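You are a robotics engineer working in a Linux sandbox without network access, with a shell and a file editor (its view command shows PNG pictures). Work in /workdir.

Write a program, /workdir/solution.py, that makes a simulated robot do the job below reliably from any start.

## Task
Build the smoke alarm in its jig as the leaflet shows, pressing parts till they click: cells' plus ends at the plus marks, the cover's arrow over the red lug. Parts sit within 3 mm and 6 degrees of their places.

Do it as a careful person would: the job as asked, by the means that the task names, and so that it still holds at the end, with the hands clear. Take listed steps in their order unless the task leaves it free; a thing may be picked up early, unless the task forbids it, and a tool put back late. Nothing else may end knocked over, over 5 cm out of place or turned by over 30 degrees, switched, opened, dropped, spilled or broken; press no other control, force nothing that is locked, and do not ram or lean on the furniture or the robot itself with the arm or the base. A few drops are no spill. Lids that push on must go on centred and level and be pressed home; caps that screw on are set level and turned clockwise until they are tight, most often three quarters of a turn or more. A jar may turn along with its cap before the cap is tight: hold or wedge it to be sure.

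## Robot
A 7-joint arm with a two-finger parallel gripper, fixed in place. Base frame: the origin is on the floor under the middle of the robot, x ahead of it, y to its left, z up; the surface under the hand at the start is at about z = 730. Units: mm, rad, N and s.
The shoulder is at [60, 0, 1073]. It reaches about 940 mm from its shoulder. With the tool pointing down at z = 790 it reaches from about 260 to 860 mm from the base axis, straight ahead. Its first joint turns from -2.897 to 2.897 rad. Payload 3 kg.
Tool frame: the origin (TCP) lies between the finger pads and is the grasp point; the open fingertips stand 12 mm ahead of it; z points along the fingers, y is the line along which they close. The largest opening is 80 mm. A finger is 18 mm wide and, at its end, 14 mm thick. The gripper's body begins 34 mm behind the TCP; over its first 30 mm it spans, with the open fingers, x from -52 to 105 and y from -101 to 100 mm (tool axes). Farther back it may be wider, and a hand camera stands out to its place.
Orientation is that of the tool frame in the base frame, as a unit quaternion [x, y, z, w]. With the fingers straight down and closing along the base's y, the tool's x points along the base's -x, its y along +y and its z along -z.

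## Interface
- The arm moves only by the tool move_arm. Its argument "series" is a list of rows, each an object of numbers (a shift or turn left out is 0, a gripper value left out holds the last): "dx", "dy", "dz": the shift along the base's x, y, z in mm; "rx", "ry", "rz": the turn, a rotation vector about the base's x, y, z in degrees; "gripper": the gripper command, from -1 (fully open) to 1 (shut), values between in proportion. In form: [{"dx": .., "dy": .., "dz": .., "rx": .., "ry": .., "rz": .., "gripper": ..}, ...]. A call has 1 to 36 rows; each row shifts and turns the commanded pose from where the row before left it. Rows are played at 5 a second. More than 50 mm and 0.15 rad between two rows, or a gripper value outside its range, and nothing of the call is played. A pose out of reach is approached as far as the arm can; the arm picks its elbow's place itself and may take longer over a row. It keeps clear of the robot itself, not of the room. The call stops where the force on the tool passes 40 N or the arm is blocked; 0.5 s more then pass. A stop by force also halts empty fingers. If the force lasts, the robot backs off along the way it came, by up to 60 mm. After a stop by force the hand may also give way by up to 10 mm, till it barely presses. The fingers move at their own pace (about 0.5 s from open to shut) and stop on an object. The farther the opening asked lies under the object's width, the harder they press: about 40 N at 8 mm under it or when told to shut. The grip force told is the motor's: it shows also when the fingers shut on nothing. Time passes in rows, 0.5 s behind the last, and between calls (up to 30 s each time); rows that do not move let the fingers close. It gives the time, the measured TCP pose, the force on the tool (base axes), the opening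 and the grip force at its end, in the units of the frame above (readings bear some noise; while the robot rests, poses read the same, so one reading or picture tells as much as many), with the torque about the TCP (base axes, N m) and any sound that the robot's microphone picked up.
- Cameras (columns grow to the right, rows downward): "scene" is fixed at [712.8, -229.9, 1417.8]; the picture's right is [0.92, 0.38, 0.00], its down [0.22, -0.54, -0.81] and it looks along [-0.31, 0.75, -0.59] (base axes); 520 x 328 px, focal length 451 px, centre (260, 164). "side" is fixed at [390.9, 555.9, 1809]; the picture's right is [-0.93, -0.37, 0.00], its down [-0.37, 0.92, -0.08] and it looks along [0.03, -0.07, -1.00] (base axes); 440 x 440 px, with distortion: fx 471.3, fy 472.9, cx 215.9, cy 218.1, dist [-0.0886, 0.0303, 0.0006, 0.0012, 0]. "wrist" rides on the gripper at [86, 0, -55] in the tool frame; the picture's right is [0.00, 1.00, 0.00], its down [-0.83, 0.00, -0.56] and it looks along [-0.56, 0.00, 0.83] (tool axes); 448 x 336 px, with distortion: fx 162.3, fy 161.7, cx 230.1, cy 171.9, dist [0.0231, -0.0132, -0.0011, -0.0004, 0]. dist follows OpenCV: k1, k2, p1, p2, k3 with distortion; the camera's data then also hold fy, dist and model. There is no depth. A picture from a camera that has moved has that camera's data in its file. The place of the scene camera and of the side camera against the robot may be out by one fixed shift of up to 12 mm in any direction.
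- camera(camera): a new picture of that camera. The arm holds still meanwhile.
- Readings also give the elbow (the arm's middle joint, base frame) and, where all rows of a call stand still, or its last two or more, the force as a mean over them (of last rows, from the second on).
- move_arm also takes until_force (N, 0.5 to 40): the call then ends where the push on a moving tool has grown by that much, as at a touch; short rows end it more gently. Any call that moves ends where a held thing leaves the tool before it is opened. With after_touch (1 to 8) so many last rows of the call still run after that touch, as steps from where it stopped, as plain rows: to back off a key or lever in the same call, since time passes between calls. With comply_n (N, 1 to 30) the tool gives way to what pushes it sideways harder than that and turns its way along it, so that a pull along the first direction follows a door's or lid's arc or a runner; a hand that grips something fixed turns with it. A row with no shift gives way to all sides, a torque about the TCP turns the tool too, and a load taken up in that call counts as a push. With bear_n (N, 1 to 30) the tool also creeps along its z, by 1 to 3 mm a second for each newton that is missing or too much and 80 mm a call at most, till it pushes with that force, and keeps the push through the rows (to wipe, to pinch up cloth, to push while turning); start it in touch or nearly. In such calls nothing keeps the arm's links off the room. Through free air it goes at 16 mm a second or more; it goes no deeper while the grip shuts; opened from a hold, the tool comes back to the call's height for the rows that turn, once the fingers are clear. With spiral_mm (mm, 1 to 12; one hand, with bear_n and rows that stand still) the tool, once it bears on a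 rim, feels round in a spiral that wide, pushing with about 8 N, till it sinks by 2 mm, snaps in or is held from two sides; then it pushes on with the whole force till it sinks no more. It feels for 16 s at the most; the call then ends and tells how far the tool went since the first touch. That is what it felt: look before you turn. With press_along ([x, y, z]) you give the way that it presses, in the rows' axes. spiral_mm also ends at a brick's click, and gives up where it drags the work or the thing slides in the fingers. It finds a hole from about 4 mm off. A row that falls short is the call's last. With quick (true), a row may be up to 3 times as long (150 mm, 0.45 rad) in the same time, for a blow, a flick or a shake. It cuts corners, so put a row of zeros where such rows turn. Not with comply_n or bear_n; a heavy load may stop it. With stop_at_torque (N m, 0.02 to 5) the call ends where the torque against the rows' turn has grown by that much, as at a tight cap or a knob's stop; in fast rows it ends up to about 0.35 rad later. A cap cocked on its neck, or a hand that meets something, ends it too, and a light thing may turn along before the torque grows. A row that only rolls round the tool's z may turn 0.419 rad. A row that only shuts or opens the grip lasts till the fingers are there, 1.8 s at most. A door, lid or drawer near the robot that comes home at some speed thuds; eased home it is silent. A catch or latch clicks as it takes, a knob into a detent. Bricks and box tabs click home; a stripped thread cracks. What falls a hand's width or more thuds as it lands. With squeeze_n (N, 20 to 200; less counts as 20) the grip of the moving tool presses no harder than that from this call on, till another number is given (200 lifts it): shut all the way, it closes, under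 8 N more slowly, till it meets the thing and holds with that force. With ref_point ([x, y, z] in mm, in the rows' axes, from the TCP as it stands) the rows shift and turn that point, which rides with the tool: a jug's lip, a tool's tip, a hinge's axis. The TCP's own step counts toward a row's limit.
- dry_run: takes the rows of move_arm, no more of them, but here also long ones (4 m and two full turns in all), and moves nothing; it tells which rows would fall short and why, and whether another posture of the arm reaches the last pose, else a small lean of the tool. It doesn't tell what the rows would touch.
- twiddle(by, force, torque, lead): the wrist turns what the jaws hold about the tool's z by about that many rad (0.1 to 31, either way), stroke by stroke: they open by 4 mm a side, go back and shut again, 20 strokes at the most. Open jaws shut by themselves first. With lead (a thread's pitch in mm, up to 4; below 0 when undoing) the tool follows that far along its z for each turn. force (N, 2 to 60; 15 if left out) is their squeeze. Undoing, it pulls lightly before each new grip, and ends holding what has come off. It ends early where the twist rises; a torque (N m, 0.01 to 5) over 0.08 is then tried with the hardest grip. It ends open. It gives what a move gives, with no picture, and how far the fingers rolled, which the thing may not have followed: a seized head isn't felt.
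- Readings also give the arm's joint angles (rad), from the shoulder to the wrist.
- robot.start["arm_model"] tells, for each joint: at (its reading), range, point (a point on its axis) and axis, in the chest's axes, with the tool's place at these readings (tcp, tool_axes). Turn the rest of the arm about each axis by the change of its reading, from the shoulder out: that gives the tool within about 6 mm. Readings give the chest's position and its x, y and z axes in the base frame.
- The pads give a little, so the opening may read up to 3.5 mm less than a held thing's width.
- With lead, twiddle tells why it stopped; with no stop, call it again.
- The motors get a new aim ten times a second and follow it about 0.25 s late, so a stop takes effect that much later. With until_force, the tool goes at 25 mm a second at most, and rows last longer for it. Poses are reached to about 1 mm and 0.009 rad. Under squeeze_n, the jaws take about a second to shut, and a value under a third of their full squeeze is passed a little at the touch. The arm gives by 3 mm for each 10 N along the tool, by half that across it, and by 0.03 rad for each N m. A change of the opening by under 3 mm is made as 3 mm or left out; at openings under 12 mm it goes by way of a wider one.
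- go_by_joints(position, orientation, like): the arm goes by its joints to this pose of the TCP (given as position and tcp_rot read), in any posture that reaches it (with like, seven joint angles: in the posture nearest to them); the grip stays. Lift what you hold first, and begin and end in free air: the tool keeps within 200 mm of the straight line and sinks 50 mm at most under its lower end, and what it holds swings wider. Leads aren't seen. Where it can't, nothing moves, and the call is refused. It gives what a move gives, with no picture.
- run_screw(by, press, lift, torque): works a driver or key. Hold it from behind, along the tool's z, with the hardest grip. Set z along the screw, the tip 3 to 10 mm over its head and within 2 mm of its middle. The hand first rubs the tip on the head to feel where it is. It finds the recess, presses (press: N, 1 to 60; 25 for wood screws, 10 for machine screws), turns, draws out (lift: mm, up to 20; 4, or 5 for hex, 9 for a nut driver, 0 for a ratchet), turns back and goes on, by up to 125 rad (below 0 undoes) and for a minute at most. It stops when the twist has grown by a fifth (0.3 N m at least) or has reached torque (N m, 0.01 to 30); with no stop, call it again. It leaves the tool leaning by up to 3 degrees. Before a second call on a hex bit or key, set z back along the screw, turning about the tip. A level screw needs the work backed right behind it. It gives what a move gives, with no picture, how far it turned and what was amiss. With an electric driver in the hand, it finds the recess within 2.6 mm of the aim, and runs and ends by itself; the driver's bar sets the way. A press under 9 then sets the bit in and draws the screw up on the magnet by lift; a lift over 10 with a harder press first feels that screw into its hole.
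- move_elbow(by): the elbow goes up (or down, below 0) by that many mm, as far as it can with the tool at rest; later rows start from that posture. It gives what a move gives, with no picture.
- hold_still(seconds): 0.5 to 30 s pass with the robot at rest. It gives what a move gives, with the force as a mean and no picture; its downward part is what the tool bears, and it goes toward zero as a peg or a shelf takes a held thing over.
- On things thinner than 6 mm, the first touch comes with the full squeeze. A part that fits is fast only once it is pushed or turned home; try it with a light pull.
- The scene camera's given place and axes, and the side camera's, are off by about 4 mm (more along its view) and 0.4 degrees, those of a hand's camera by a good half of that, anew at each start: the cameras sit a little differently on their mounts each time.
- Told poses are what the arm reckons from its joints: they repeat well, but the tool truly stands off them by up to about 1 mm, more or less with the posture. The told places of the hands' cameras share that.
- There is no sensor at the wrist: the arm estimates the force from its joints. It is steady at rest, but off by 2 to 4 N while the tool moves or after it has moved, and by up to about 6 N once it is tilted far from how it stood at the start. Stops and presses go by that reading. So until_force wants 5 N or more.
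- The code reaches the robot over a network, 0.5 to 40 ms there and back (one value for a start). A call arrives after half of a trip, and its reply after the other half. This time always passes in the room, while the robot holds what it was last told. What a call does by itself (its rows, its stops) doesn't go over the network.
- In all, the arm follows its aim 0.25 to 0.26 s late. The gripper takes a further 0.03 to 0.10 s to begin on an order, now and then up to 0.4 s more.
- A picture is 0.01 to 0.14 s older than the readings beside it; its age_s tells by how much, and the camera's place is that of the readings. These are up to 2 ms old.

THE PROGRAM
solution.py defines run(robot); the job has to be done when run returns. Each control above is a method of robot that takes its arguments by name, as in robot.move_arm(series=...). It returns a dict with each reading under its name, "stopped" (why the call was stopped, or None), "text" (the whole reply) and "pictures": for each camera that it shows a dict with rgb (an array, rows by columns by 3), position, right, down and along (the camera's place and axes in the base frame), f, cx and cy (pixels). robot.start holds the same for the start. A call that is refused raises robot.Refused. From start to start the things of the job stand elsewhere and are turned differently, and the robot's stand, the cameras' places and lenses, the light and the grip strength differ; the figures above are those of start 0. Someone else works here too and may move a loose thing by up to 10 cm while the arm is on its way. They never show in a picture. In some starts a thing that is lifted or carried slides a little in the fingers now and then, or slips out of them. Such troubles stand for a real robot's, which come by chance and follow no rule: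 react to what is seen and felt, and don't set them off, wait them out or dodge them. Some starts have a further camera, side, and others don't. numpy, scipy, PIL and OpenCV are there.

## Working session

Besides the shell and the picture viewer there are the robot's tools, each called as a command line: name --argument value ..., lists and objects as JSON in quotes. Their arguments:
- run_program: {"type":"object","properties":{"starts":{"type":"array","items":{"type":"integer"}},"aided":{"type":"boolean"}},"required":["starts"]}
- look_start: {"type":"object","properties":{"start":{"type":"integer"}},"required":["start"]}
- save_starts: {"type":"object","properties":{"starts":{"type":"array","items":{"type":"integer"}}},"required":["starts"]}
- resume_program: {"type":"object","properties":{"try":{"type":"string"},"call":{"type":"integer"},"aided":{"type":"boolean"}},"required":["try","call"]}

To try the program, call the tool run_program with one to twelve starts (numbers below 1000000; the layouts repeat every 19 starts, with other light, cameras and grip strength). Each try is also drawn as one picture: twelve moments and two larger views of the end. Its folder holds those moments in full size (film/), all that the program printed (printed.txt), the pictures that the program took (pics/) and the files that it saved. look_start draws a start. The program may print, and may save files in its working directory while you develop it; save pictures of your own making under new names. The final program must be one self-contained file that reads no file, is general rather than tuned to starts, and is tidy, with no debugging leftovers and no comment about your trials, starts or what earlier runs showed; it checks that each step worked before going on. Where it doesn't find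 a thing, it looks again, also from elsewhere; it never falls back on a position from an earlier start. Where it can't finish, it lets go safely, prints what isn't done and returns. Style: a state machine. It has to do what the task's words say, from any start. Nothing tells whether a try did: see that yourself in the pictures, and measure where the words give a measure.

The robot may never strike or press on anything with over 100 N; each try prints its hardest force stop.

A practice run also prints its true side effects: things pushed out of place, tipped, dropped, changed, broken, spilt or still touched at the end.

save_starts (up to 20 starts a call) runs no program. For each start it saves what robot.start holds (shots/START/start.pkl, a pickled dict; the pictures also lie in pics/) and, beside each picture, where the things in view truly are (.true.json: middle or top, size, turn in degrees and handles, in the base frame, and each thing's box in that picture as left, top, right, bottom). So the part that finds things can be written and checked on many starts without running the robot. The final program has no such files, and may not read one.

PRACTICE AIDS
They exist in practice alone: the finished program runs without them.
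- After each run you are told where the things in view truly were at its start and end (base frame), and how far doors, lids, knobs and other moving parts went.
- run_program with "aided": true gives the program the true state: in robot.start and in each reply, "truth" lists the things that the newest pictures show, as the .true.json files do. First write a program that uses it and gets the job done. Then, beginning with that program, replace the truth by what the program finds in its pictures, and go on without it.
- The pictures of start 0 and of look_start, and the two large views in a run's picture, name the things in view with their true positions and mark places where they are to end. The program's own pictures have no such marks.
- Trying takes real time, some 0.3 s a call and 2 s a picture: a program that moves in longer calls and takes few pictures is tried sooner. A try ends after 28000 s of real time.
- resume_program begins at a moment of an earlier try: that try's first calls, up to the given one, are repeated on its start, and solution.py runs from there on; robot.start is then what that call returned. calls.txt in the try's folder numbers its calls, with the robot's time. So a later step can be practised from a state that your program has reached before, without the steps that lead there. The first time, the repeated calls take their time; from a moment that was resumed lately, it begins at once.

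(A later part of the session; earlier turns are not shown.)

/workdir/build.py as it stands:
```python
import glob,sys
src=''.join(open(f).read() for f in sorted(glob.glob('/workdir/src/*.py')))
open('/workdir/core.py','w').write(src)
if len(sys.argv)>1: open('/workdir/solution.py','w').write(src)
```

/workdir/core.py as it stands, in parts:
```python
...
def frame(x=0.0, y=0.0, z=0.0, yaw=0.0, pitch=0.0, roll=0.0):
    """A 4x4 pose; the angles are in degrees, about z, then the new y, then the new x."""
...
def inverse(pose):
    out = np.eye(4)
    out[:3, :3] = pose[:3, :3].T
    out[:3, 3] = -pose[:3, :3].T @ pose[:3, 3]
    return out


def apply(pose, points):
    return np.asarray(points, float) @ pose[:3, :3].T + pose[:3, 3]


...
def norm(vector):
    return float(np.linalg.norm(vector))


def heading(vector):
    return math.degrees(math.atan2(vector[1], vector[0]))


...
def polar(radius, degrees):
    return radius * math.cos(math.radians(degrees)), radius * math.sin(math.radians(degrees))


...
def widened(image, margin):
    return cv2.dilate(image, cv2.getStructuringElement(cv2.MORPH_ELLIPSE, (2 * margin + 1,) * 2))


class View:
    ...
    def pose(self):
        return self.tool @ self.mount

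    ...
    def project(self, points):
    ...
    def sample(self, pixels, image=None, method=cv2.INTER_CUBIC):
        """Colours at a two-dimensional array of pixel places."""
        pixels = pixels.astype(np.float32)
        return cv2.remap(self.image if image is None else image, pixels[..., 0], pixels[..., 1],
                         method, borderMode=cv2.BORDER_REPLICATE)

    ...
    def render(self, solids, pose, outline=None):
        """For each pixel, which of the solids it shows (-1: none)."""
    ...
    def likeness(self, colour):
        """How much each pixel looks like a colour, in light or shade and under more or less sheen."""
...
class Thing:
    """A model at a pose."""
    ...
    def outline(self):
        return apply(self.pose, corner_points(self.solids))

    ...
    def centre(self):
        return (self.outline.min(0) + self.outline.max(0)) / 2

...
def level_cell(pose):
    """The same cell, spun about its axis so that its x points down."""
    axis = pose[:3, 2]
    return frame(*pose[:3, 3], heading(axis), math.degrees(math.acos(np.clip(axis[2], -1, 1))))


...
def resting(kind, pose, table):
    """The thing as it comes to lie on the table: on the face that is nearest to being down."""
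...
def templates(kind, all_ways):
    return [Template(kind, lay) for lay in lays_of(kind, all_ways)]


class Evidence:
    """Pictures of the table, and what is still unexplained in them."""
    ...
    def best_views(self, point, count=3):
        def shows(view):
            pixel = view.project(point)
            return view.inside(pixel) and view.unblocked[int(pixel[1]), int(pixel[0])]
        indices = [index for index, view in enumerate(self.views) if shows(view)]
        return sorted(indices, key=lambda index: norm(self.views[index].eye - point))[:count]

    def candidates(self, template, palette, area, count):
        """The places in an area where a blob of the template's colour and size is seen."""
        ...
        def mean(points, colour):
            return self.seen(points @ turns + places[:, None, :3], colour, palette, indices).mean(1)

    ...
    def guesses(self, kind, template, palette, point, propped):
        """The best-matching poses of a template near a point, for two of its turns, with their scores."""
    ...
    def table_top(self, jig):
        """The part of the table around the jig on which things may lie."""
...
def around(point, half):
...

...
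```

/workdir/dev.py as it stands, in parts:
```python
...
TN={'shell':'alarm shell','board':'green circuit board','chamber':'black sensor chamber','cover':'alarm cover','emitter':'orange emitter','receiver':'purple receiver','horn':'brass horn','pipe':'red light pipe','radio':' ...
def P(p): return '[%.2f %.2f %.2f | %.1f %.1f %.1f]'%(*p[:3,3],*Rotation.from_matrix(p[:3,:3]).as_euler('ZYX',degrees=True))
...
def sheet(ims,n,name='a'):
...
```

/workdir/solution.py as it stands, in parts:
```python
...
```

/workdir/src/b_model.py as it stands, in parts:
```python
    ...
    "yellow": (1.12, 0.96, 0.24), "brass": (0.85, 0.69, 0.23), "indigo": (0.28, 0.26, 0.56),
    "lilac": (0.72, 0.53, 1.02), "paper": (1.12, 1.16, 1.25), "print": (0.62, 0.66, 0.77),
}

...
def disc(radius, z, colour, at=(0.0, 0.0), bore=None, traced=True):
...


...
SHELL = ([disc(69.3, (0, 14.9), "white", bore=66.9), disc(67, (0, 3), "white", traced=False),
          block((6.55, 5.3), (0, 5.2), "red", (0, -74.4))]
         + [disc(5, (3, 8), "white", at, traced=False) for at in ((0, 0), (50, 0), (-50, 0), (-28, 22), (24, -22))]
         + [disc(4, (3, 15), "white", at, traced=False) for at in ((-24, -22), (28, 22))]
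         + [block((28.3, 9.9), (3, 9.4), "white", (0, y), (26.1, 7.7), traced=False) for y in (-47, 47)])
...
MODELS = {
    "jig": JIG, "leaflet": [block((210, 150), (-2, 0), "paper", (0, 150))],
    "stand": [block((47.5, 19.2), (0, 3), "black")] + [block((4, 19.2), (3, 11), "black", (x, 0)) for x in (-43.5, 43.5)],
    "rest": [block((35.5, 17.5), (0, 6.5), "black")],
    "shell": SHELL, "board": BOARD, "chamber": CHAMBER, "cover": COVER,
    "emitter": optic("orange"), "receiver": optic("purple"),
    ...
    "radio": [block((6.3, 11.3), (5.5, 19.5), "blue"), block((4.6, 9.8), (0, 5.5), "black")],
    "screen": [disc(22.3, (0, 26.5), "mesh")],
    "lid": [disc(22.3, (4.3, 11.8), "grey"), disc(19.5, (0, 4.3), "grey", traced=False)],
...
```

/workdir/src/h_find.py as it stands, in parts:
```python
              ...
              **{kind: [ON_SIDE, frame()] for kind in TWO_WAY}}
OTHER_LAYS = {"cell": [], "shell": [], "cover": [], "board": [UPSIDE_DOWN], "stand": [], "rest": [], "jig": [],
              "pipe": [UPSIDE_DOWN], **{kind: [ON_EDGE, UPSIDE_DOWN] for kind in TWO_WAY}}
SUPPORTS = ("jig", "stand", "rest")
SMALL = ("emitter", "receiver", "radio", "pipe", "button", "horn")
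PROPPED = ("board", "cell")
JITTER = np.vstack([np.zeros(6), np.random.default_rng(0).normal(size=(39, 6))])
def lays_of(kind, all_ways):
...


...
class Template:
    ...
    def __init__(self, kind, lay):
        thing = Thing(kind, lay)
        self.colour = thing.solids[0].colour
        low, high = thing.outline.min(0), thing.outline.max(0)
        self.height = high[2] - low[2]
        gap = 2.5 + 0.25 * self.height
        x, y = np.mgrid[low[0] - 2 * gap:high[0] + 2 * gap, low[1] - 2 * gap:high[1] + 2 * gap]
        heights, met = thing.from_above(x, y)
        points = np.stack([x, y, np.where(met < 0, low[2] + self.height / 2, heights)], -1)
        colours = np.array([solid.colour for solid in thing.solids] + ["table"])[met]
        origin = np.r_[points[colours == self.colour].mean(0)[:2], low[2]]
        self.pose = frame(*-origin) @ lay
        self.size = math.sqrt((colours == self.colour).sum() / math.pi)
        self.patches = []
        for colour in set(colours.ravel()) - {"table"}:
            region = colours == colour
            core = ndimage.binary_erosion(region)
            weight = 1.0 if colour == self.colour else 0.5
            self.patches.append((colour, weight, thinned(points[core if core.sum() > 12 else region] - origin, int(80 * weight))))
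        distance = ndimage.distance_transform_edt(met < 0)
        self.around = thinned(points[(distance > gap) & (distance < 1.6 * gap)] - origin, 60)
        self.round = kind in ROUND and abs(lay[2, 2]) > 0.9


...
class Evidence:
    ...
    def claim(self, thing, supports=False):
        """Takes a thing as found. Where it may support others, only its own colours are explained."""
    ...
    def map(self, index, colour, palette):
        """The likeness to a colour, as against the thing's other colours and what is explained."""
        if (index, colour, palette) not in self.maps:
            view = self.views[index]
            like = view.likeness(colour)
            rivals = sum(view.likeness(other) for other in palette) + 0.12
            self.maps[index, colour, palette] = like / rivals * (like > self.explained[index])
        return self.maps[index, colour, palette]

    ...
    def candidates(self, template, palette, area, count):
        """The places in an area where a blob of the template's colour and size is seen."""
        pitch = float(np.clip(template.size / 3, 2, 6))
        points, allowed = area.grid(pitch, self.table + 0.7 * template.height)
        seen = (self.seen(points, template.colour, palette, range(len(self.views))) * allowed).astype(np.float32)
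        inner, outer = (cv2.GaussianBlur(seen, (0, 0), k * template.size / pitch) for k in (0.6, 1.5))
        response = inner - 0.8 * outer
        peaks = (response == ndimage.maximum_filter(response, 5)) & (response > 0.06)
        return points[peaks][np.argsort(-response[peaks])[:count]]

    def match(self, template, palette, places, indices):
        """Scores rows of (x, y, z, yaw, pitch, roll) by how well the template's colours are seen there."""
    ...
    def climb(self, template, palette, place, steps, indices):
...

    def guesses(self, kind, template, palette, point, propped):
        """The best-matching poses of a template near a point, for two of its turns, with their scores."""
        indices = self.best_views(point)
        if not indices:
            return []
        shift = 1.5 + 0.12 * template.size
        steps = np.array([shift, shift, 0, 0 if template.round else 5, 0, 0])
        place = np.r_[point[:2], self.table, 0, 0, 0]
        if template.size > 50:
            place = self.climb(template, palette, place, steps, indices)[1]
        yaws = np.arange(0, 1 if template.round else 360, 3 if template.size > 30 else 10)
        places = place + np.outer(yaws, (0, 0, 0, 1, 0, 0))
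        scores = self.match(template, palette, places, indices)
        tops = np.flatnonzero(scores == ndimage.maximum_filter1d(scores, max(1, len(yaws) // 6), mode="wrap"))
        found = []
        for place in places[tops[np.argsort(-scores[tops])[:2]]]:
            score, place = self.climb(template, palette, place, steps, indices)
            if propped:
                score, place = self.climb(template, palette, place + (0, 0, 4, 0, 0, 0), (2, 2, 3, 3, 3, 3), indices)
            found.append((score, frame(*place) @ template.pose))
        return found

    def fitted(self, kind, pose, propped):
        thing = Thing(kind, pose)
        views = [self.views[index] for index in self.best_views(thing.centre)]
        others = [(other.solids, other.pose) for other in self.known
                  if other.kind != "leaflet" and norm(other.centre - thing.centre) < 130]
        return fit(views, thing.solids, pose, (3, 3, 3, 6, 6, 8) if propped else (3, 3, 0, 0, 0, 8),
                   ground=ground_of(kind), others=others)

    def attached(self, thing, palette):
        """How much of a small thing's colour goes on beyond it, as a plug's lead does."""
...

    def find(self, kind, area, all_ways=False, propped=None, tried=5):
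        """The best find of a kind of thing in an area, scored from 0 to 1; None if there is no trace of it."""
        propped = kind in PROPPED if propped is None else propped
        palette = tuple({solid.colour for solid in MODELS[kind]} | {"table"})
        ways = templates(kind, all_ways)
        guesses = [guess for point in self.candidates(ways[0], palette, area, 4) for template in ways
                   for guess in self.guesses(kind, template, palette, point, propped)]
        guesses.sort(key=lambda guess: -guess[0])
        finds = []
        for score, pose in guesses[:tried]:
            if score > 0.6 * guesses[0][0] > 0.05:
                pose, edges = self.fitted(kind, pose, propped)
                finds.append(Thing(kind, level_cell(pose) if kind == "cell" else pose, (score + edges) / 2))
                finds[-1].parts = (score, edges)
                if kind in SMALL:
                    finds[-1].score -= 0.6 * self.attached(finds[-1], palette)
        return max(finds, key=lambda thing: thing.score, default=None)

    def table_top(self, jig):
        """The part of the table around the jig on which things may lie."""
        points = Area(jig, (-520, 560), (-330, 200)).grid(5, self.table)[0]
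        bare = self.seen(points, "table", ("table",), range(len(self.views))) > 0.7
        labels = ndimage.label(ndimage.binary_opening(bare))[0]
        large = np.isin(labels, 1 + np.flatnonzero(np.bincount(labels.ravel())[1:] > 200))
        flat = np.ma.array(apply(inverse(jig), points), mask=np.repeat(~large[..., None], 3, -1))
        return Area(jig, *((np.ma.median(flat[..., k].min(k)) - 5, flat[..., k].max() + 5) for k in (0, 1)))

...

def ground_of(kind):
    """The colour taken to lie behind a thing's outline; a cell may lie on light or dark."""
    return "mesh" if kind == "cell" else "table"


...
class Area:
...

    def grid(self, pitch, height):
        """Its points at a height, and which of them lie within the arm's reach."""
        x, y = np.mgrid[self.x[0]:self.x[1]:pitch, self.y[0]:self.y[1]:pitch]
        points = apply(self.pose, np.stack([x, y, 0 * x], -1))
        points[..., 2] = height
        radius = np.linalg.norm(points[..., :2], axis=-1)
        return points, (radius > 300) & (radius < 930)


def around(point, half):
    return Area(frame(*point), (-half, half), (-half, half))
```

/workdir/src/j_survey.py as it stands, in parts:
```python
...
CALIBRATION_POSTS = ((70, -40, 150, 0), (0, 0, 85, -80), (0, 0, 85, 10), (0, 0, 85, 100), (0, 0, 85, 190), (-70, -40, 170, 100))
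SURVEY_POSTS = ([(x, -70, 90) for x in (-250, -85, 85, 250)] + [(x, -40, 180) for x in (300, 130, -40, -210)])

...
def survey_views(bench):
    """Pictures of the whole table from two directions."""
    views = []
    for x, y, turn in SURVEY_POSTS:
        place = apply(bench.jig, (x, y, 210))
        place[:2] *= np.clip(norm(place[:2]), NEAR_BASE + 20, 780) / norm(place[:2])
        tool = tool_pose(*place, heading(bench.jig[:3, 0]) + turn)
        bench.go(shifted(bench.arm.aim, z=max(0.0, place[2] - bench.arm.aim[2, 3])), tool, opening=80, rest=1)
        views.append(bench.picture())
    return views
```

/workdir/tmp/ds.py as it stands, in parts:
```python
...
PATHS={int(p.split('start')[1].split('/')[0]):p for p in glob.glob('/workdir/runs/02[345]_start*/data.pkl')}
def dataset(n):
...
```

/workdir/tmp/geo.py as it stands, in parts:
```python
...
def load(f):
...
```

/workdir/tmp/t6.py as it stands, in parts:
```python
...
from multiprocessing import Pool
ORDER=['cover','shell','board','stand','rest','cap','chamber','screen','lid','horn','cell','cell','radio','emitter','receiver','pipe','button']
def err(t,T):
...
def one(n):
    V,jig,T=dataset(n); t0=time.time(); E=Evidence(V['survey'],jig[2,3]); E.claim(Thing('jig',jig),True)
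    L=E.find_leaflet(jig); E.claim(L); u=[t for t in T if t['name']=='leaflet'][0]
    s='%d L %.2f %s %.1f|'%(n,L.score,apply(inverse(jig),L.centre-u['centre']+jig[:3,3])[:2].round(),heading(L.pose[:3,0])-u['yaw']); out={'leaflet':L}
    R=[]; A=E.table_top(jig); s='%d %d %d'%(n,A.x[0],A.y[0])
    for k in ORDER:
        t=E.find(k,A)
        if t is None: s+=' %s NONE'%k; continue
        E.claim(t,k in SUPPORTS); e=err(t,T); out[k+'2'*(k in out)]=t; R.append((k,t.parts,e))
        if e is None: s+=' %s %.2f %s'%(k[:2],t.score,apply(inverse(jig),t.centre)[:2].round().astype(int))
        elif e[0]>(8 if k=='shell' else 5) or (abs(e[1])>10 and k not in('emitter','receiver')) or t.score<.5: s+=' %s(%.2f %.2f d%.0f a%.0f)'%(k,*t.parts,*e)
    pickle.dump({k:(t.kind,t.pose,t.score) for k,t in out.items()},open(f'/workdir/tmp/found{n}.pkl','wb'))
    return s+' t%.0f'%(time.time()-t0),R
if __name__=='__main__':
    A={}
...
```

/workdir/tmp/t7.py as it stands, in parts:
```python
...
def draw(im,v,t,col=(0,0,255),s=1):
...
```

```bash
cd /workdir/tmp && cat > t8.py <<'E'
from ds import *
ims=[]
for n in (1,19,29,34,36,37):
    V,jig,T=dataset(n); E=Evidence(V['survey'],jig[2,3])
    for k,z in(('chamber',737),('screen',750)):
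        u=[t for t in T if t['name']==TN[k]][0]; c=np.array(u['centre'],float); i=E.best_views(c)[0]; v=V['survey'][i]
        g=np.arange(-32,32,.5); x,y=np.meshgrid(g,g); px=v.project(np.stack([x+c[0],y+c[1],0*x+z],-1))
        im=np.clip(v.sample(px)*200,0,255).astype(np.uint8)[...,::-1]
        L=np.dstack([v.sample(px,v.likeness(col),cv2.INTER_LINEAR) for col in (('purple','black','orange') if k=='chamber' else ('grey','mesh','black'))])
        ims+=[im,(L*255).astype(np.uint8)]
        r=np.hypot(x,y); s=v.sample(px)
        print(n,k,np.median(s[(r>14)&(r<18)],0).round(2),np.percentile(s[r<18].mean(-1),(10,50,90)).round(2),end=' | ')
sheet(ims,8)
E
python3 t8.py
```

```text
1 chamber [0.1  0.09 0.1 ] [0.06 0.14 0.41] | 1 screen [0.34 0.34 0.34] [0.26 0.35 0.4 ] | 19 chamber [0.19 0.2  0.22] [0.17 0.26 0.48] | 19 screen [0.28 0.28 0.27] [0.14 0.27 0.35] | 29 chamber [0.12 0.1  0.12] [0.07 0.15 0.4 ] | 29 screen [0.28 0.28 0.28] [0.17 0.28 0.43] | 34 chamber [0.19 0.18 0.21] [0.15 0.24 0.44] | 34 screen [0.22 0.22 0.21] [0.14 0.25 0.46] | 36 chamber [0.16 0.15 0.19] [0.11 0.21 0.48] | 36 screen [0.42 0.43 0.44] [0.37 0.43 0.52] | 37 chamber [0.16 0.14 0.16] [0.11 0.21 0.42] | 37 screen [0.37 0.36 0.37] [0.26 0.38 0.51] | 
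```

View /workdir/tmp/a.png

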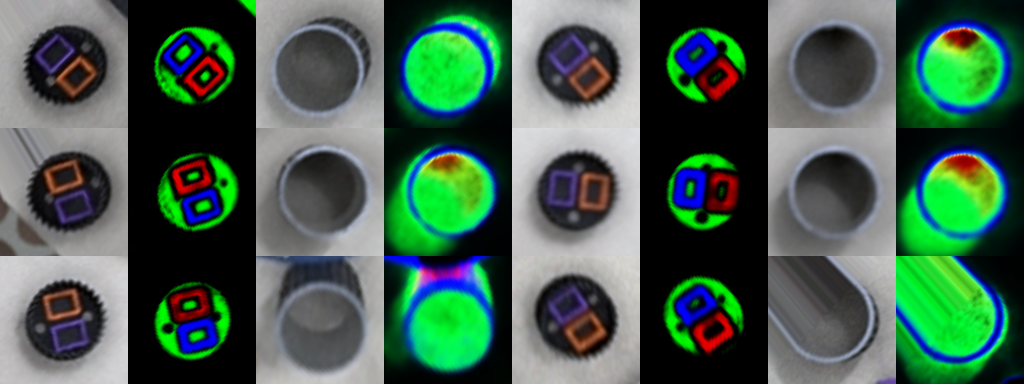

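```bash
cd /workdir/tmp && cat > t8.py <<'E'
from ds import *
for n in (1,26,37):
    V,jig,T=dataset(n); E=Evidence(V['survey'],jig[2,3]); A=E.table_top(jig)
    u=[t for t in T if t['name']==TN['chamber']][0]; c=np.array(u['centre'],float); t=templates('chamber',False)[0]; pal=('black','orange','purple','table')
    C=E.candidates(t,pal,A,10); print(n,t.size,[round(norm(p[:2]-c[:2])) for p in C],[(round(s,2),P(p)) for s,p in E.guesses('chamber',t,pal,c,False)],u['yaw'],c)
E
python3 t8.py
```

```text
1 17.86798298192446 [87, 498, 15, 157, 79, 436, 225, 318, 560, 536] [(np.float64(0.56), '[162.77 484.42 730.40 | -140.4 0.0 0.0]'), (np.float64(0.27), '[163.44 484.15 730.40 | -56.4 0.0 0.0]')] -134.0 [161. 485. 735.]
26 17.86798298192446 [312, 254, 251, 281, 262, 123, 148, 61, 303, 13] [(np.float64(0.66), '[404.71 378.47 730.00 | -136.5 0.0 0.0]'), (np.float64(0.29), '[404.39 380.84 730.00 | -30.6 0.0 0.0]')] -135.0 [403. 380. 735.]
37 17.86798298192446 [239, 216, 294, 303, 356, 453, 384, 395, 17, 532] [(np.float64(0.54), '[515.86 606.05 730.10 | -128.8 0.0 0.0]'), (np.float64(0.24), '[514.83 604.89 730.10 | 109.6 0.0 0.0]')] -124.0 [516. 608. 735.]
```

```bash
cd /workdir && python3 - <<'E'
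p='/workdir/src/b_model.py'; s=open(p).read()
a=s.index('    "stand": ['); b=s.index('    "shell": SHELL')
s=s[:a]+s[b:]
s=s.replace('''    "screen": [disc(22.3, (0, 26.5), "mesh")],''','''    "screen": [disc(22.3, (0, 24.7), "mesh", bore=20.3), disc(22.3, (24.7, 26.5), "rim", bore=20.0),
               disc(20.3, (0, 0.5), "mesh", traced=False)],''')
s=s.replace('''"print": (0.62, 0.66, 0.77),''','''"print": (0.62, 0.66, 0.77),
    "rim": (0.70, 0.76, 0.90),''')
open(p,'w').write(s)
p='/workdir/src/h_find.py'; s=open(p).read()
s=s.replace(''' "stand": [], "rest": [], "jig": [],''',''' "jig": [],''').replace('''SUPPORTS = ("jig", "stand", "rest")\n''','')
s=s.replace('''PROPPED = ("board", "cell")''','''PROPS = {"board": (0, 6, 11), "cell": (0, 3, 7)}''')
s=s.replace('''        origin = np.r_[points[colours == self.colour].mean(0)[:2], low[2]]
        self.pose = frame(*-origin) @ lay
        self.size = math.sqrt((colours == self.colour).sum() / math.pi)
        self.patches = []
        for colour in set(colours.ravel()) - {"table"}:
''','''        origin = np.r_[points[met >= 0].mean(0)[:2], low[2]]
        self.pose = frame(*-origin) @ lay
        self.size = math.sqrt((met >= 0).sum() / math.pi)
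        self.shares = {colour: (colours == colour).sum() / (met >= 0).sum() for colour in sorted(set(colours[met >= 0]))}
        self.patches = []
        for colour in self.shares:
''')
s=s.replace('''        seen = (self.seen(points, template.colour, palette, range(len(self.views))) * allowed).astype(np.float32)
        inner, outer = (cv2.GaussianBlur(seen, (0, 0), k * template.size / pitch) for k in (0.6, 1.5))
        response = inner - 0.8 * outer
''','''        response, complete = 0.0, 1.0
        for colour, share in template.shares.items():
            if share > 0.07:
                seen = (self.seen(points, colour, palette, range(len(self.views))) * allowed).astype(np.float32)
                inner, outer = (cv2.GaussianBlur(seen, (0, 0), k * template.size / pitch) for k in (0.6, 1.5))
                response = response + inner - 0.8 * outer
                complete = complete * np.minimum(0.3 + inner / (0.3 * share), 1.0)
        response = response * complete
''')
a=s.index('    def guesses'); b=s.index('    def fitted')
s=s[:a]+'''    def guesses(self, template, palette, point, lifts):
        """The best-matching poses of a template near a point, for two of its turns, with their scores.
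        With several lifts, the thing may lie propped up and tilted."""
        indices = self.best_views(point)
        if not indices:
            return []
        shift = 1.5 + 0.12 * template.size
        steps = np.array([shift, shift, 0, 0 if template.round else 5, 0, 0])
        place = np.r_[point[:2], self.table, 0, 0, 0]
        if template.size > 50:
            place = self.climb(template, palette, place, steps, indices)[1]
        yaws = np.arange(0, 1 if template.round else 360, 3 if template.size > 30 else 10)
        places = np.array([[place + (0, 0, lift, yaw, 0, 0) for yaw in yaws] for lift in lifts])
        scores = np.array([self.match(template, palette, row, indices) for row in places])
        places, scores = places[scores.argmax(0), range(len(yaws))], scores.max(0)
        tops = np.flatnonzero(scores == ndimage.maximum_filter1d(scores, max(1, len(yaws) // 6), mode="wrap"))
        found = []
        for place in places[tops[np.argsort(-scores[tops])[:2]]]:
            score, place = self.climb(template, palette, place, steps, indices)
            for _ in lifts[1:]:
                score, place = self.climb(template, palette, place, (2, 2, 2.5, 3, 4, 3), indices)
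            found.append((score, frame(*place) @ template.pose))
        return found

'''+s[b:]
s=s.replace("def find(self, kind, area, all_ways=False, propped=None, tried=5):","def find(self, kind, area, all_ways=False, lifts=None):")
s=s.replace("        propped = kind in PROPPED if propped is None else propped\n","        lifts = lifts or PROPS.get(kind, (0,))\n")
s=s.replace("self.guesses(kind, template, palette, point, propped)","self.guesses(template, palette, point, lifts)").replace("guesses[:tried]","guesses[:5]").replace("self.fitted(kind, pose, propped)","self.fitted(kind, pose, len(lifts) > 1)")
s=s.replace('''tuple({solid.colour for solid in MODELS[kind]} | {"table"})''','''palette_of(kind)''')
s=s.replace('''def ground_of(kind):''','''def palette_of(kind):
    return tuple(sorted({solid.colour for solid in MODELS[kind]} | {"table"}))


def ground_of(kind):''')
open(p,'w').write(s)
p='/workdir/tmp/t6.py'; s=open(p).read()
s=s.replace("'stand','rest','cap','chamber','screen','lid'","'cap','chamber','lid','screen'").replace("E.claim(t,k in SUPPORTS)","E.claim(t)")
open(p,'w').write(s)
E
python3 build.py; cd tmp && export OMP_NUM_THREADS=1 OPENBLAS_NUM_THREADS=1 && python3 t6.py | tr '\n' '|'
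```

```text
1 -374 -239 cell(0.38 0.35 d36 a-161) t5|19 -400 -244 board(0.31 0.30 d17 a178) t4|21 -374 -244 t4|22 -375 -239 cell(0.31 0.44 d15 a179) radio(0.84 0.76 d4 a101) t5|23 -374 -244 t4|24 -374 -239 t4|25 -375 -244 t4|26 -375 -244 t4|27 -375 -244 screen(0.40 0.28 d460 a0) t4|28 -369 -245 t4|29 -375 -240 t5|30 -375 -239 t4|31 -375 -244 t4|32 -394 -242 t4|33 -375 -240 cell(0.65 0.61 d6 a6) t4|34 -375 -245 shell(0.44 0.71 d3 a164) t4|35 -402 -245 t5|36 -375 -245 t4|37 -375 -244 cell(0.47 0.32 d37 a-157) t5|cover 0.44/0.90 shell 0.70/0.85 board 0.52/0.85 cap 0.86/0.93 chamber 0.57/0.84 lid 0.87/0.97 screen 0.58/0.80 horn 0.55/0.94 cell 0.64/0.73 radio 0.74/0.87 emitter 0.58/0.86 receiver 0.59/0.89 pipe 0.86/0.91 button 0.88/0.96|
```

```bash
cd /workdir/tmp && cat > t9.py <<'E'
from ds import *
from t7 import draw
ims=[]
for a in sys.argv[1:]:
    n,k,j=(a.split(':')+['0'])[:3]; n=int(n); j=int(j)
    V,jig,T=dataset(n); E=Evidence(V['survey'],jig[2,3]); F=pickle.load(open(f'found{n}.pkl','rb'))
    u=[t for t in T if t['name']==TN[k]][j]; c=np.array(u['centre'],float); print(a,u['tilt'],u['foot_top_z'],apply(inverse(jig),c).round())
    for i in E.best_views(c,2):
        v=V['survey'][i]; im=cv2.resize(np.clip(v.image[...,::-1]*190,0,255).astype(np.uint8),None,fx=2,fy=2,interpolation=cv2.INTER_CUBIC)
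        for kk in(k,k+'2'):
            if kk in F: draw(im,v,Thing(*F[kk]),(0,255,255),2)
        p=(v.project(c)*2).astype(int)+110; im=cv2.copyMakeBorder(im,110,110,110,110,0); ims.append(im[p[1]-110:p[1]+110,p[0]-110:p[0]+110])
sheet(ims,6)
E
python3 t9.py 1:cell:0 19:board 22:cell:1 27:screen 37:cell:0 34:shell
```

```text
1:cell:0 10 [730.0, 753.0] [-251. -209.   11.]
19:board 11 [730.0, 772.0] [-199.  -98.   20.]
22:cell:1 7 [730.0, 750.0] [-187. -186.   10.]
27:screen 0 [730.0, 757.0] [ 185. -233.   13.]
37:cell:0 9 [729.0, 751.0] [-231. -142.   10.]
34:shell 0 [730.0, 746.0] [-301.   40.    8.]
```

View /workdir/tmp/a.png

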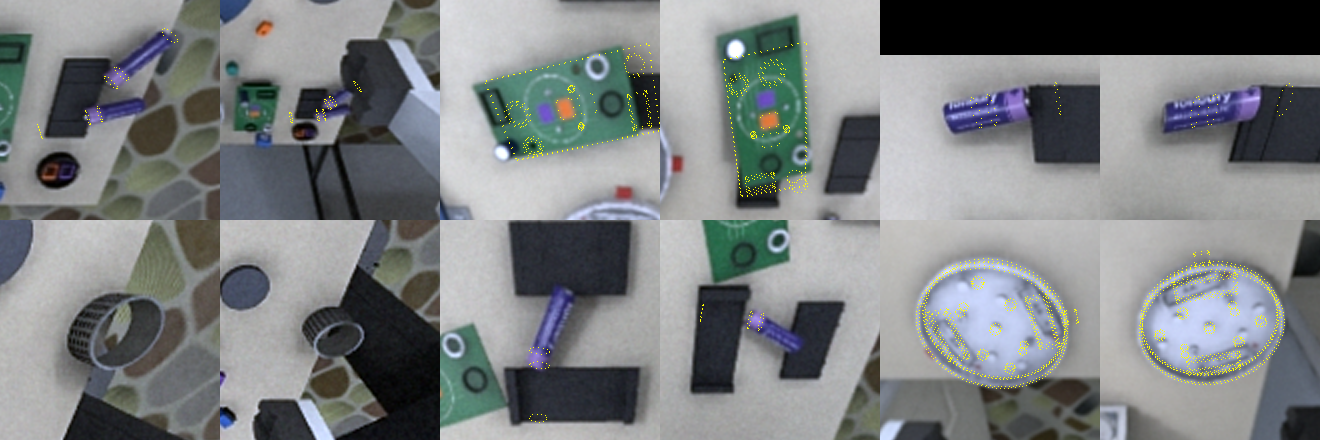

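```bash
cd /workdir && python3 - <<'E'
p='/workdir/src/h_find.py'; s=open(p).read()
s=s.replace('''PROPS = {"board": (0, 6, 11), "cell": (0, 3, 7)}''','''FLAT = ((0, 0),)
PROPS = {"board": FLAT + ((11, 0), (6, 6), (6, -6), (11, 11), (11, -11)),
         "cell": FLAT + ((3, 0), (4, 9), (4, -9), (8, 20), (8, -20))}''')
s=s.replace("lifts = lifts or PROPS.get(kind, (0,))","props = props or PROPS.get(kind, FLAT)").replace("lifts=None","props=None").replace("point, lifts)","point, props)").replace("len(lifts)","len(props)")
s=s.replace("With several lifts, the thing may lie propped up and tilted.","The props are the heights and tilts at which the thing may lie.")
s=s.replace('''        yaws = np.arange(0, 1 if template.round else 360, 3 if template.size > 30 else 10)
        places = np.array([[place + (0, 0, lift, yaw, 0, 0) for yaw in yaws] for lift in lifts])
''','''        yaws = np.arange(0, 1 if template.round else 360, 3 if template.size > 50 else 9)
        places = np.array([[place + (*polar(slide, yaw), lift, yaw, tilt, 0) for yaw in yaws]
                           for lift, tilt in props for slide in template.slides])
''')
s=s.replace("            for _ in lifts[1:]:\n","            for _ in props[1:3]:\n")
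s=s.replace('''        self.round = kind in''','''        length, breadth = high[:2] - low[:2]
        self.slides = (0, -length / 8, length / 8) if length > 1.8 * breadth else (0,)
        self.round = kind in''')
s=s.replace("np.minimum(0.3 + inner / (0.3 * share), 1.0)","np.minimum(0.3 + widened(inner, 3) / (0.3 * share), 1.0)")
open(p,'w').write(s)
p='/workdir/src/j_survey.py'; s=open(p).read()
s=s.replace("[(x, -70, 90) for x in (-250, -85, 85, 250)] + [(x, -40, 180) for","[(x, -90, 90) for x in (-250, -85, 85, 250)] + [(x, -40, 180) for").replace("heading(bench.jig[:3, 0]) + turn)","heading(bench.jig[:3, 0]) + turn, 10)")
s=s.replace("(300, 130, -40, -210)","(290, 120, -50, -220)")
open(p,'w').write(s)
E
python3 build.py; cd tmp && export OMP_NUM_THREADS=1 OPENBLAS_NUM_THREADS=1 && python3 t6.py | tr '\n' '|'
```

```text
1 -374 -239 cell(0.38 0.35 d36 a-162) t6|19 -400 -244 t5|21 -374 -244 t5|22 -375 -239 radio(0.84 0.76 d4 a101) t5|23 -374 -244 t5|24 -374 -239 t5|25 -375 -244 radio(0.78 0.67 d6 a167) t5|26 -375 -244 t5|27 -375 -244 screen(0.40 0.28 d460 a0) t5|28 -369 -245 t5|29 -375 -240 t5|30 -375 -239 emitter(0.68 0.64 d5 a-72) t5|31 -375 -244 t5|32 -394 -242 t5|33 -375 -240 t5|34 -375 -245 shell(0.44 0.71 d3 a164) t5|35 -402 -245 t5|36 -375 -245 t5|37 -375 -244 t5|cover 0.44/0.90 shell 0.70/0.85 board 0.52/0.85 cap 0.86/0.93 chamber 0.59/0.84 lid 0.87/0.97 screen 0.58/0.80 horn 0.55/0.94 cell 0.64/0.74 radio 0.74/0.87 emitter 0.58/0.86 receiver 0.59/0.90 pipe 0.86/0.91 button 0.88/0.96|
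```

```bash
cd /workdir/tmp && cat > t10.py <<'E'
from ds import *
from t6 import err
import time
from multiprocessing import Pool
RN={v:k for k,v in TN.items()}
def one(n):
    V,jig,T=dataset(n); F=pickle.load(open(f'/workdir/tmp/found{n}.pkl','rb')); F={k:Thing(*v) for k,v in F.items()}; s=''; R=[]; t0=time.time()
    for tag,vs in V.items():
        if not tag.startswith('close'): continue
        k=RN[tag[6:]]
        for i in range(0,len(vs),2):
            vv=vs[i:i+2]; aim=vv[0].tool[:3,3]; U=[u for v in vv for u in v.truth if u['name']==TN[k]]
            mid=np.mean([v.tool[:3,3]+45*v.tool[:3,0]*1 for v in vv],0)
            if not U: continue
            u=min(U,key=lambda u:norm((np.array(u['centre'])-mid)[:2])); c=np.array(u['centre'],float)
            name=min((x for x in F if F[x].kind==k),key=lambda x:norm(F[x].centre-c))
            E=Evidence(vv,jig[2,3]); E.claim(Thing('jig',jig),True)
            for x,t in F.items():
                if x!=name and norm(t.centre-c)<200 and t.score>.45: E.claim(t)
            t=E.find(k,around(c+(3,-2,0),30),True)
            if t is None: s+=' %s NONE'%k; continue
            e=err(t,[u]); tilt=math.degrees(math.acos(np.clip(t.pose[2,2],-1,1))); tilt=abs(90-tilt) if k=='cell' else tilt; dz=t.centre[2]-c[2]
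            R.append((k,t.score,e[0],abs(e[1])))
            if t.score<.6 or e[0]>2 or abs(e[1])>3 or abs(tilt-u['tilt'])>3 or abs(dz)>2: s+=' %s(%.2f %.2f d%.1f a%.0f dz%.1f tilt %.0f/%d)'%(k,*t.parts,*e,dz,tilt,u['tilt'])
    return '%d%s t%.0f'%(n,s,time.time()-t0),R
if __name__=='__main__':
    A={}
    with Pool(2) as p:
        for s,R in p.imap(one,[int(x) for x in sys.argv[1:]] or sorted(PATHS)):
            print(s,end=' | ')
            for k,*r in R: A.setdefault(k,[]).append(r)
    print('\n',' '.join('%s min %.2f med %.2f d %.1f a %.1f;'%(k,np.min(v,0)[0],*np.median(v,0)) for k,v in A.items()))
E
export OMP_NUM_THREADS=1 OPENBLAS_NUM_THREADS=1 && python3 t10.py
```

```text
1 board(0.74 0.79 d0.6 a-0 dz-16.5 tilt 179/0) screen(0.62 0.57 d1.4 a0 dz0.6 tilt 0/0) emitter(0.85 0.42 d1.1 a-0 dz2.2 tilt 90/90) cell(0.36 0.21 d16.0 a147 dz-2.5 tilt 1/10) cell(0.40 0.34 d38.8 a180 dz0.9 tilt 6/24) t2 | 19 board(0.71 0.51 d5.9 a-179 dz-7.7 tilt 170/11) emitter(0.88 0.51 d2.2 a180 dz2.4 tilt 90/90) t3 | 21 board(0.76 0.89 d0.6 a-0 dz-16.3 tilt 180/0) emitter(0.86 0.44 d0.5 a-13 dz1.7 tilt 90/90) t2 | 22 board(0.69 0.39 d1.8 a-178 dz-7.1 tilt 175/8) t2 | 23 board(0.63 0.15 d10.5 a-175 dz-7.5 tilt 166/8) screen(0.52 0.58 d1.7 a0 dz0.2 tilt 0/0) emitter(0.86 0.42 d0.3 a-14 dz1.8 tilt 90/90) cell(0.72 0.70 d2.3 a-1 dz0.4 tilt 5/0) t2 | 24 board(0.75 0.86 d3.4 a180 dz-13.9 tilt 169/11) emitter(0.85 0.41 d1.8 a-14 dz1.0 tilt 90/90) radio(0.87 0.90 d2.3 a0 dz-0.5 tilt 90/90) cell(0.69 0.92 d2.2 a-0 dz-0.1 tilt 2/0) cell(0.69 0.81 d2.2 a-1 dz-0.9 tilt 3/0) t2 | 25 board(0.76 0.74 d0.9 a-180 dz-16.1 tilt 179/0) emitter(0.85 0.51 d2.6 a1 dz1.8 tilt 90/90) cell(0.69 0.81 d2.4 a0 dz1.4 tilt 0/0) t2 | 26 emitter(0.87 0.53 d2.9 a-1 dz1.8 tilt 90/90) cell(0.59 0.41 d2.7 a9 dz7.2 tilt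 27/0) t3 | 27 board(0.62 0.90 d2.3 a0 dz-0.5 tilt 11/11) screen(0.59 0.49 d1.8 a0 dz0.3 tilt 180/0) cell(0.66 0.84 d1.7 a1 dz0.4 tilt 3/0) t3 | 28 board(0.76 0.93 d1.2 a-180 dz-16.7 tilt 180/0) t2 | 29 board(0.76 0.89 d1.4 a180 dz-17.8 tilt 180/0) radio(0.85 0.79 d2.1 a-0 dz-0.5 tilt 90/90) cell(0.70 0.83 d1.5 a-0 dz0.2 tilt 3/0) t2 | 30 board(0.75 0.56 d0.5 a179 dz-9.0 tilt 169/8) emitter(0.85 0.55 d2.1 a179 dz2.6 tilt 90/90) cell(0.74 0.86 d1.0 a-2 dz2.2 tilt 2/0) cell(0.62 0.82 d1.1 a0 dz2.0 tilt 6/2) t2 | 31 board(0.67 0.85 d2.1 a0 dz-0.8 tilt 8/8) screen(0.62 0.58 d1.7 a0 dz0.1 tilt 0/0) emitter(0.81 0.54 d1.5 a180 dz1.7 tilt 90/90) radio(0.71 0.69 d2.3 a-1 dz-0.8 tilt 90/90) cell(0.73 0.69 d2.7 a-0 dz-2.7 tilt 1/0) cell(0.61 0.83 d1.1 a0 dz0.8 tilt 2/68) t3 | 32 board(0.76 0.78 d1.1 a0 dz-16.0 tilt 180/0) emitter(0.85 0.57 d0.8 a-179 dz2.1 tilt 90/90) cell(0.65 0.91 d1.1 a1 dz0.8 tilt 2/147) t2 | 33 board(0.75 0.84 d0.5 a-180 dz-15.4 tilt 171/8) screen(0.58 0.45 d2.1 a0 dz0.2 tilt 180/0) emitter(0.87 0.51 d2.1 a1 dz1.8 tilt 90/90) t2 | 34 board(0.78 0.86 d1.9 a-180 dz-12.9 tilt 173/7) screen(0.62 0.55 d1.7 a0 dz0.5 tilt 0/0) emitter(0.85 0.42 d0.5 a-13 dz2.1 tilt 90/90) t3 | 35 board(0.64 0.74 d2.2 a-0 dz-6.8 tilt 7/8) screen(0.60 0.54 d2.7 a0 dz-0.2 tilt 180/0) emitter(0.88 0.41 d1.7 a175 dz1.4 tilt 90/90) cell(0.73 0.86 d2.2 a-1 dz-0.4 tilt 2/0) t3 | 36 screen(0.55 0.63 d0.2 a0 dz0.1 tilt 0/0) emitter(0.86 0.50 d1.0 a-11 dz1.7 tilt 90/90) t2 | 37 board(0.74 0.54 d13.8 a-0 dz-16.3 tilt 180/0) emitter(0.86 0.49 d2.6 a2 dz1.9 tilt 90/90) cell(0.41 0.70 d1.0 a-179 dz-0.5 tilt 13/9) t2 | 
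 board min 0.39 med 0.76 d 1.4 a 175.1; screen min 0.51 med 0.60 d 1.4 a 0.0; emitter min 0.63 med 0.68 d 1.5 a 11.0; radio min 0.70 med 0.83 d 1.3 a 0.4; pipe min 0.78 med 0.86 d 1.0 a 0.2; cell min 0.28 med 0.73 d 1.2 a 0.4;
```

```bash
cd /workdir && python3 - <<'E'
p='/workdir/src/h_find.py'; s=open(p).read()
a=s.index('    def find(self, kind, area'); b=s.index('    def table_top')
s=s[:a]+'''    def resemblance(self, thing):
        """How well the thing's colours, where its pose puts them, cover those that are seen in and around it."""
        palette = palette_of(thing.kind)
        colours = [colour for colour in palette if colour != "table"]
        shared, total = np.zeros(len(colours)), np.full(len(colours), 1e-3)
        for index in self.best_views(thing.centre):
            view = self.views[index]
            shown = view.render(thing.solids, thing.pose, thing.outline)
            margin = round(5 * view.focal[0] / norm(view.eye - thing.centre))
            window = (widened((shown >= 0).astype(np.uint8), margin) * view.unblocked > 0) & (self.explained[index] < 0.5)
            for k, colour in enumerate(colours):
                drawn = np.isin(shown[window], [n for n, solid in enumerate(thing.solids) if solid.colour == colour])
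                seen = np.clip(2.5 * self.map(index, colour, palette)[window] - 0.6, 0, 1)
                shared[k] += 2 * seen[drawn].sum()
                total[k] += seen.sum() + drawn.sum()
        weights = total ** 0.4
        return float(weights @ (shared / total) / weights.sum())

    def judged(self, kind, pose, propped):
        """A guess, fitted to the edges in the pictures and scored."""
        pose, edges = self.fitted(kind, pose, propped)
        thing = Thing(kind, level_cell(pose) if kind == "cell" else pose)
        thing.parts = (self.resemblance(thing), edges)
        thing.score = 0.6 * thing.parts[0] + 0.4 * edges - 0.06 * propped
        if kind in SMALL:
            thing.score -= 0.6 * self.attached(thing, palette_of(kind))
        return thing

    def find(self, kind, area, all_ways=False, props=None):
        """The best find of a kind of thing in an area, scored from 0 to 1; None if there is no trace of it."""
        props, palette = props or PROPS.get(kind, FLAT), palette_of(kind)
        ways = templates(kind, all_ways)
        points = self.candidates(ways[0], palette, area, 5)
        finds = []
        for template in ways:
            guesses = sorted((guess for point in points for guess in self.guesses(template, palette, point, props)),
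                             key=lambda guess: -guess[0])
            for score, pose in guesses[:3]:
                if score > 0.55 * guesses[0][0] > 0.05:
                    finds.append(self.judged(kind, pose, props != FLAT))
                    if props != FLAT and finds[-1].outline[:, 2].mean() < self.table + template.height / 2 + 3:
                        finds.append(self.judged(kind, resting(kind, finds[-1].pose, self.table).pose, False))
        return max(finds, key=lambda thing: thing.score - 0.06 * unusual(thing), default=None)

'''+s[b:]
s=s.replace('''def palette_of(kind):''','''def unusual(thing):
    """Whether a thing lies otherwise than it is commonly put down."""
    return thing.kind != "cell" and not any(abs(thing.pose[2, :3] @ lay[2, :3]) > 0.8 and thing.pose[2, 2] > -0.8
                                            for lay in lays_of(thing.kind, False))


def palette_of(kind):''')
open(p,'w').write(s)
E
python3 build.py; cd tmp && export OMP_NUM_THREADS=1 OPENBLAS_NUM_THREADS=1 && python3 t6.py | tr '\n' '|'; sed -i 's/e\[0\]>2 or abs(e\[1\])>3/e[0]>3 or abs(e[1])>3/; s/t.score<.6/t.score<.55/; s/abs(tilt-u\[.tilt.\])>3/(abs(tilt-u["tilt"])>3 and u["tilt"]<40)/' t10.py; echo; python3 t10.py
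```

```text
1 -374 -239 cell(0.64 0.35 d36 a-162) t6|19 -400 -244 t6|21 -374 -244 t6|22 -375 -239 t5|23 -374 -244 t6|24 -374 -239 t6|25 -375 -244 t6|26 -375 -244 t6|27 -375 -244 screen(0.25 0.28 d460 a0) t6|28 -369 -245 t6|29 -375 -240 t6|30 -375 -239 t6|31 -375 -244 t5|32 -394 -242 t6|33 -375 -240 t6|34 -375 -245 shell(0.87 0.71 d5 a-88) pipe(0.92 0.86 d2 a-177) t6|35 -402 -245 t6|36 -375 -245 t6|37 -375 -244 t6|cover 0.73/0.90 shell 0.96/0.85 board 0.64/0.85 cap 0.97/0.93 chamber 0.70/0.84 lid 0.98/0.97 screen 0.81/0.80 horn 0.77/0.94 cell 0.67/0.70 radio 0.77/0.87 emitter 0.76/0.88 receiver 0.76/0.91 pipe 0.95/0.91 button 0.96/0.96|
1 cell(0.46 0.20 d16.5 a148 dz-4.0 tilt 0/10) cell(0.59 0.35 d38.2 a179 dz0.1 tilt 10/24) t3 | 19 board(0.41 0.51 d5.9 a-179 dz-7.7 tilt 170/11) t3 | 21 board(0.44 0.89 d0.6 a-0 dz-16.3 tilt 180/0) t3 | 22 board(0.42 0.39 d1.8 a-178 dz-7.1 tilt 175/8) t3 | 23 board(0.31 0.13 d17.1 a155 dz-11.6 tilt 180/8) cell(0.77 0.61 d3.0 a0 dz-0.4 tilt 0/0) t3 | 24 board(0.47 0.86 d3.4 a180 dz-13.9 tilt 169/11) t3 | 25 board(0.47 0.74 d0.9 a-180 dz-16.1 tilt 179/0) t3 | 26 cell(0.47 0.54 d10.7 a-180 dz-0.4 tilt 0/0) t3 | 27 screen(0.55 0.49 d1.8 a0 dz0.3 tilt 180/0) t3 | 28 t3 | 29 t3 | 30 board(0.43 0.56 d0.5 a179 dz-9.0 tilt 169/8) cell(0.62 0.82 d1.1 a0 dz2.0 tilt 6/2) t3 | 31 t3 | 32 t3 | 33 t3 | 34 t3 | 35 board(0.68 0.74 d2.2 a-0 dz-6.8 tilt 7/8) t3 | 36 t3 | 37 board(0.47 0.32 d16.1 a180 dz0.5 tilt 0/0) cell(0.59 0.28 d38.6 a-158 dz-3.3 tilt 0/9) t3 | 
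 board min 0.24 med 0.70 d 1.3 a 0.4; screen min 0.52 med 0.73 d 1.3 a 0.0; emitter min 0.77 med 0.83 d 1.2 a 0.4; radio min 0.77 med 0.84 d 1.3 a 0.4; pipe min 0.84 med 0.91 d 1.0 a 0.2; cell min 0.35 med 0.72 d 1.4 a 0.4;
```

```bash
cd /workdir/tmp && cat > t8.py <<'E'
from ds import *
ims=[]
for n,i in ((1,0),(1,2),(26,0),(37,0)):
    V,jig,T=dataset(n); vs=V['close purple cell'][i:i+2]; E=Evidence(vs,jig[2,3]); pal=palette_of('cell')
    v=vs[0]; im=np.clip(v.image[...,::-1]*190,0,255).astype(np.uint8)
    L=np.dstack([E.map(0,'indigo',pal),E.map(0,'lilac',pal),v.likeness('black')])
    ims+=[im[:200,100:350],(L*255).astype(np.uint8)[:200,100:350]]
sheet(ims,4)
E
python3 t8.py
```

```text
(no output)
```

View /workdir/tmp/a.png

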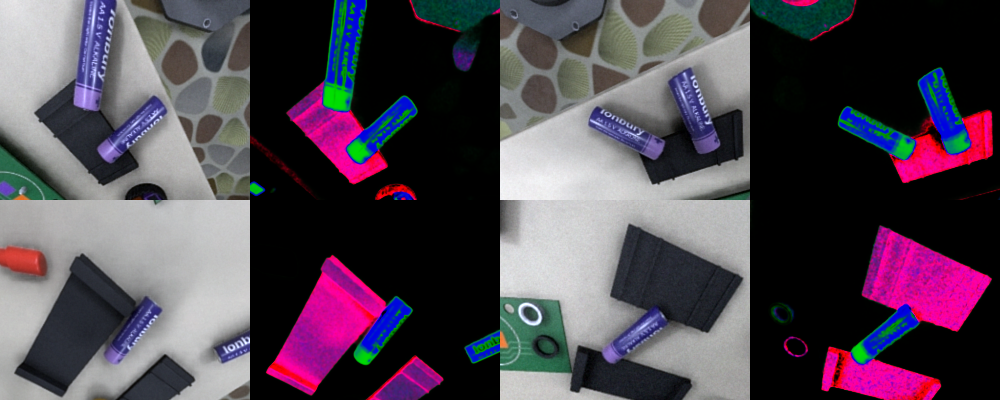

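```bash
cd /workdir && python3 - <<'E'
p='/workdir/src/h_find.py'; s=open(p).read()
s=s.replace('''            rivals = sum(view.likeness(other) for other in palette) + 0.12
            self.maps[index, colour, palette] = like / rivals * (like > self.explained[index])''','''            rivals = sum(view.likeness(other) ** 2 for other in palette) + 0.02
            self.maps[index, colour, palette] = like ** 2 / rivals * (like > self.explained[index])''')
s=s.replace('''    return tuple(sorted({solid.colour for solid in MODELS[kind]} | {"table"}))''','''    """A thing's own colours, and those that could be taken for them."""
    rivals = {"table", "black", "lettering"} if kind == "cell" else {"table", "black"}
    return tuple(sorted({solid.colour for solid in MODELS[kind]} | rivals))''')
s=s.replace('''        colours = [colour for colour in palette if colour != "table"]''','''        colours = sorted({solid.colour for solid in thing.solids})''')
s=s.replace("np.clip(2.5 * self.map(index, colour, palette)[window] - 0.6, 0, 1)","np.clip(2 * self.map(index, colour, palette)[window] - 0.5, 0, 1)")
s=s.replace("points, allowed = area.grid(pitch, self.table + 0.7 * template.height)","points, allowed = area.grid(pitch, self.table + 0.7 * template.height, 2 * template.size)")
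s=s.replace("(self.seen(points, colour, palette, range(len(self.views))) * allowed).astype(np.float32)","self.seen(points, colour, palette, range(len(self.views))).astype(np.float32)")
s=s.replace("& (response > 0.06)","& (response > 0.06) & allowed")
a=s.index('    def grid(self'); b=s.index('def around(')
s=s[:a]+'''    def grid(self, pitch, height, border=0.0):
        """Its points at a height, with a border around it, and which of them are its own and within the arm's reach."""
        x, y = np.mgrid[self.x[0] - border:self.x[1] + border:pitch, self.y[0] - border:self.y[1] + border:pitch]
        points = apply(self.pose, np.stack([x, y, 0 * x], -1))
        points[..., 2] = height
        radius = np.linalg.norm(points[..., :2], axis=-1)
        return points, (radius > 300) & (radius < 930) & (x == x.clip(*self.x)) & (y == y.clip(*self.y))


'''+s[b:]
s=s.replace("def find(self, kind, area, all_ways=False, props=None):","def find(self, kind, area, all_ways=False, props=None, expected=None):")
a=s.index('        finds = []\n        for template in ways'); b=s.index('    def table_top')
s=s[:a]+'''        poses = [] if expected is None else [expected]
        for template in ways:
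            guesses = sorted((guess for point in points for guess in self.guesses(template, palette, point, props)),
                             key=lambda guess: -guess[0])
            poses += [pose for score, pose in guesses[:3] if score > 0.55 * guesses[0][0] > 0.05]
        finds = [self.judged(kind, pose, props != FLAT) for pose in poses]
        if props != FLAT:
            low = [thing for thing in finds if thing.centre[2] < self.table + ways[0].height / 2 + 3]
            finds += [self.judged(kind, resting(kind, thing.pose, self.table).pose, False) for thing in low]
        return max(finds, key=lambda thing: thing.score - 0.06 * unusual(thing), default=None)

'''+s[b:]
open(p,'w').write(s)
p='/workdir/src/b_model.py'; s=open(p).read()
s=s.replace('''"rim": (0.70, 0.76, 0.90),''','''"rim": (0.70, 0.76, 0.90), "lettering": (0.60, 0.61, 0.90),''')
open(p,'w').write(s)
E
python3 build.py; cd tmp && export OMP_NUM_THREADS=1 OPENBLAS_NUM_THREADS=1 && python3 t6.py | sed 's/ -[34].. -2.. / /' | tr '\n' '|';  echo; python3 t10.py
```

```text
1 t5|19 cell(0.47 0.47 d4 a1) t5|21 t5|22 t5|23 cell(0.44 0.54 d1 a1) t5|24 t5|25 t5|26 t5|27 t6|28 t5|29 t5|30 chamber(0.43 0.15 d112 a-177) t6|31 t5|32 t5|33 t5|34 shell(0.87 0.71 d5 a-87) pipe(0.93 0.88 d2 a-179) t5|35 t6|36 t6|37 t5|cover 0.74/0.90 shell 0.96/0.85 board 0.64/0.85 cap 0.96/0.93 chamber 0.67/0.85 lid 0.98/0.97 screen 0.83/0.80 horn 0.75/0.94 cell 0.61/0.70 radio 0.77/0.87 emitter 0.76/0.88 receiver 0.77/0.91 pipe 0.94/0.91 button 0.96/0.96|
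1 cell(0.40 0.39 d30.1 a-163 dz-3.0 tilt 38/10) cell(0.69 0.85 d0.4 a0 dz1.1 tilt 8/24) t3 | 19 board(0.69 0.84 d1.7 a0 dz-7.0 tilt 11/11) t3 | 21 t3 | 22 board(0.77 0.82 d2.5 a-0 dz-6.9 tilt 8/8) cell(0.63 0.64 d1.0 a4 dz-1.5 tilt 22/7) t3 | 23 board(0.69 0.76 d2.3 a-0 dz-6.5 tilt 8/8) t3 | 24 board(0.78 0.90 d3.3 a-0 dz-2.4 tilt 11/11) t3 | 25 cell(0.74 0.62 d0.9 a-0 dz-3.4 tilt 0/0) t3 | 26 t3 | 27 screen(0.50 0.52 d1.8 a0 dz0.3 tilt 180/0) t3 | 28 cell(0.72 0.68 d1.9 a-4 dz-0.6 tilt 11/0) t3 | 29 t3 | 30 cell(0.66 0.82 d1.1 a0 dz2.1 tilt 6/2) t3 | 31 t3 | 32 t3 | 33 t3 | 34 t3 | 35 board(0.68 0.74 d2.2 a-0 dz-6.8 tilt 7/8) t3 | 36 t3 | 37 t3 | 
 board min 0.63 med 0.73 d 1.2 a 0.2; screen min 0.51 med 0.75 d 1.3 a 0.0; emitter min 0.77 med 0.83 d 1.2 a 0.4; radio min 0.77 med 0.84 d 1.3 a 0.4; pipe min 0.84 med 0.91 d 1.0 a 0.1; cell min 0.33 med 0.72 d 1.1 a 0.4;
```

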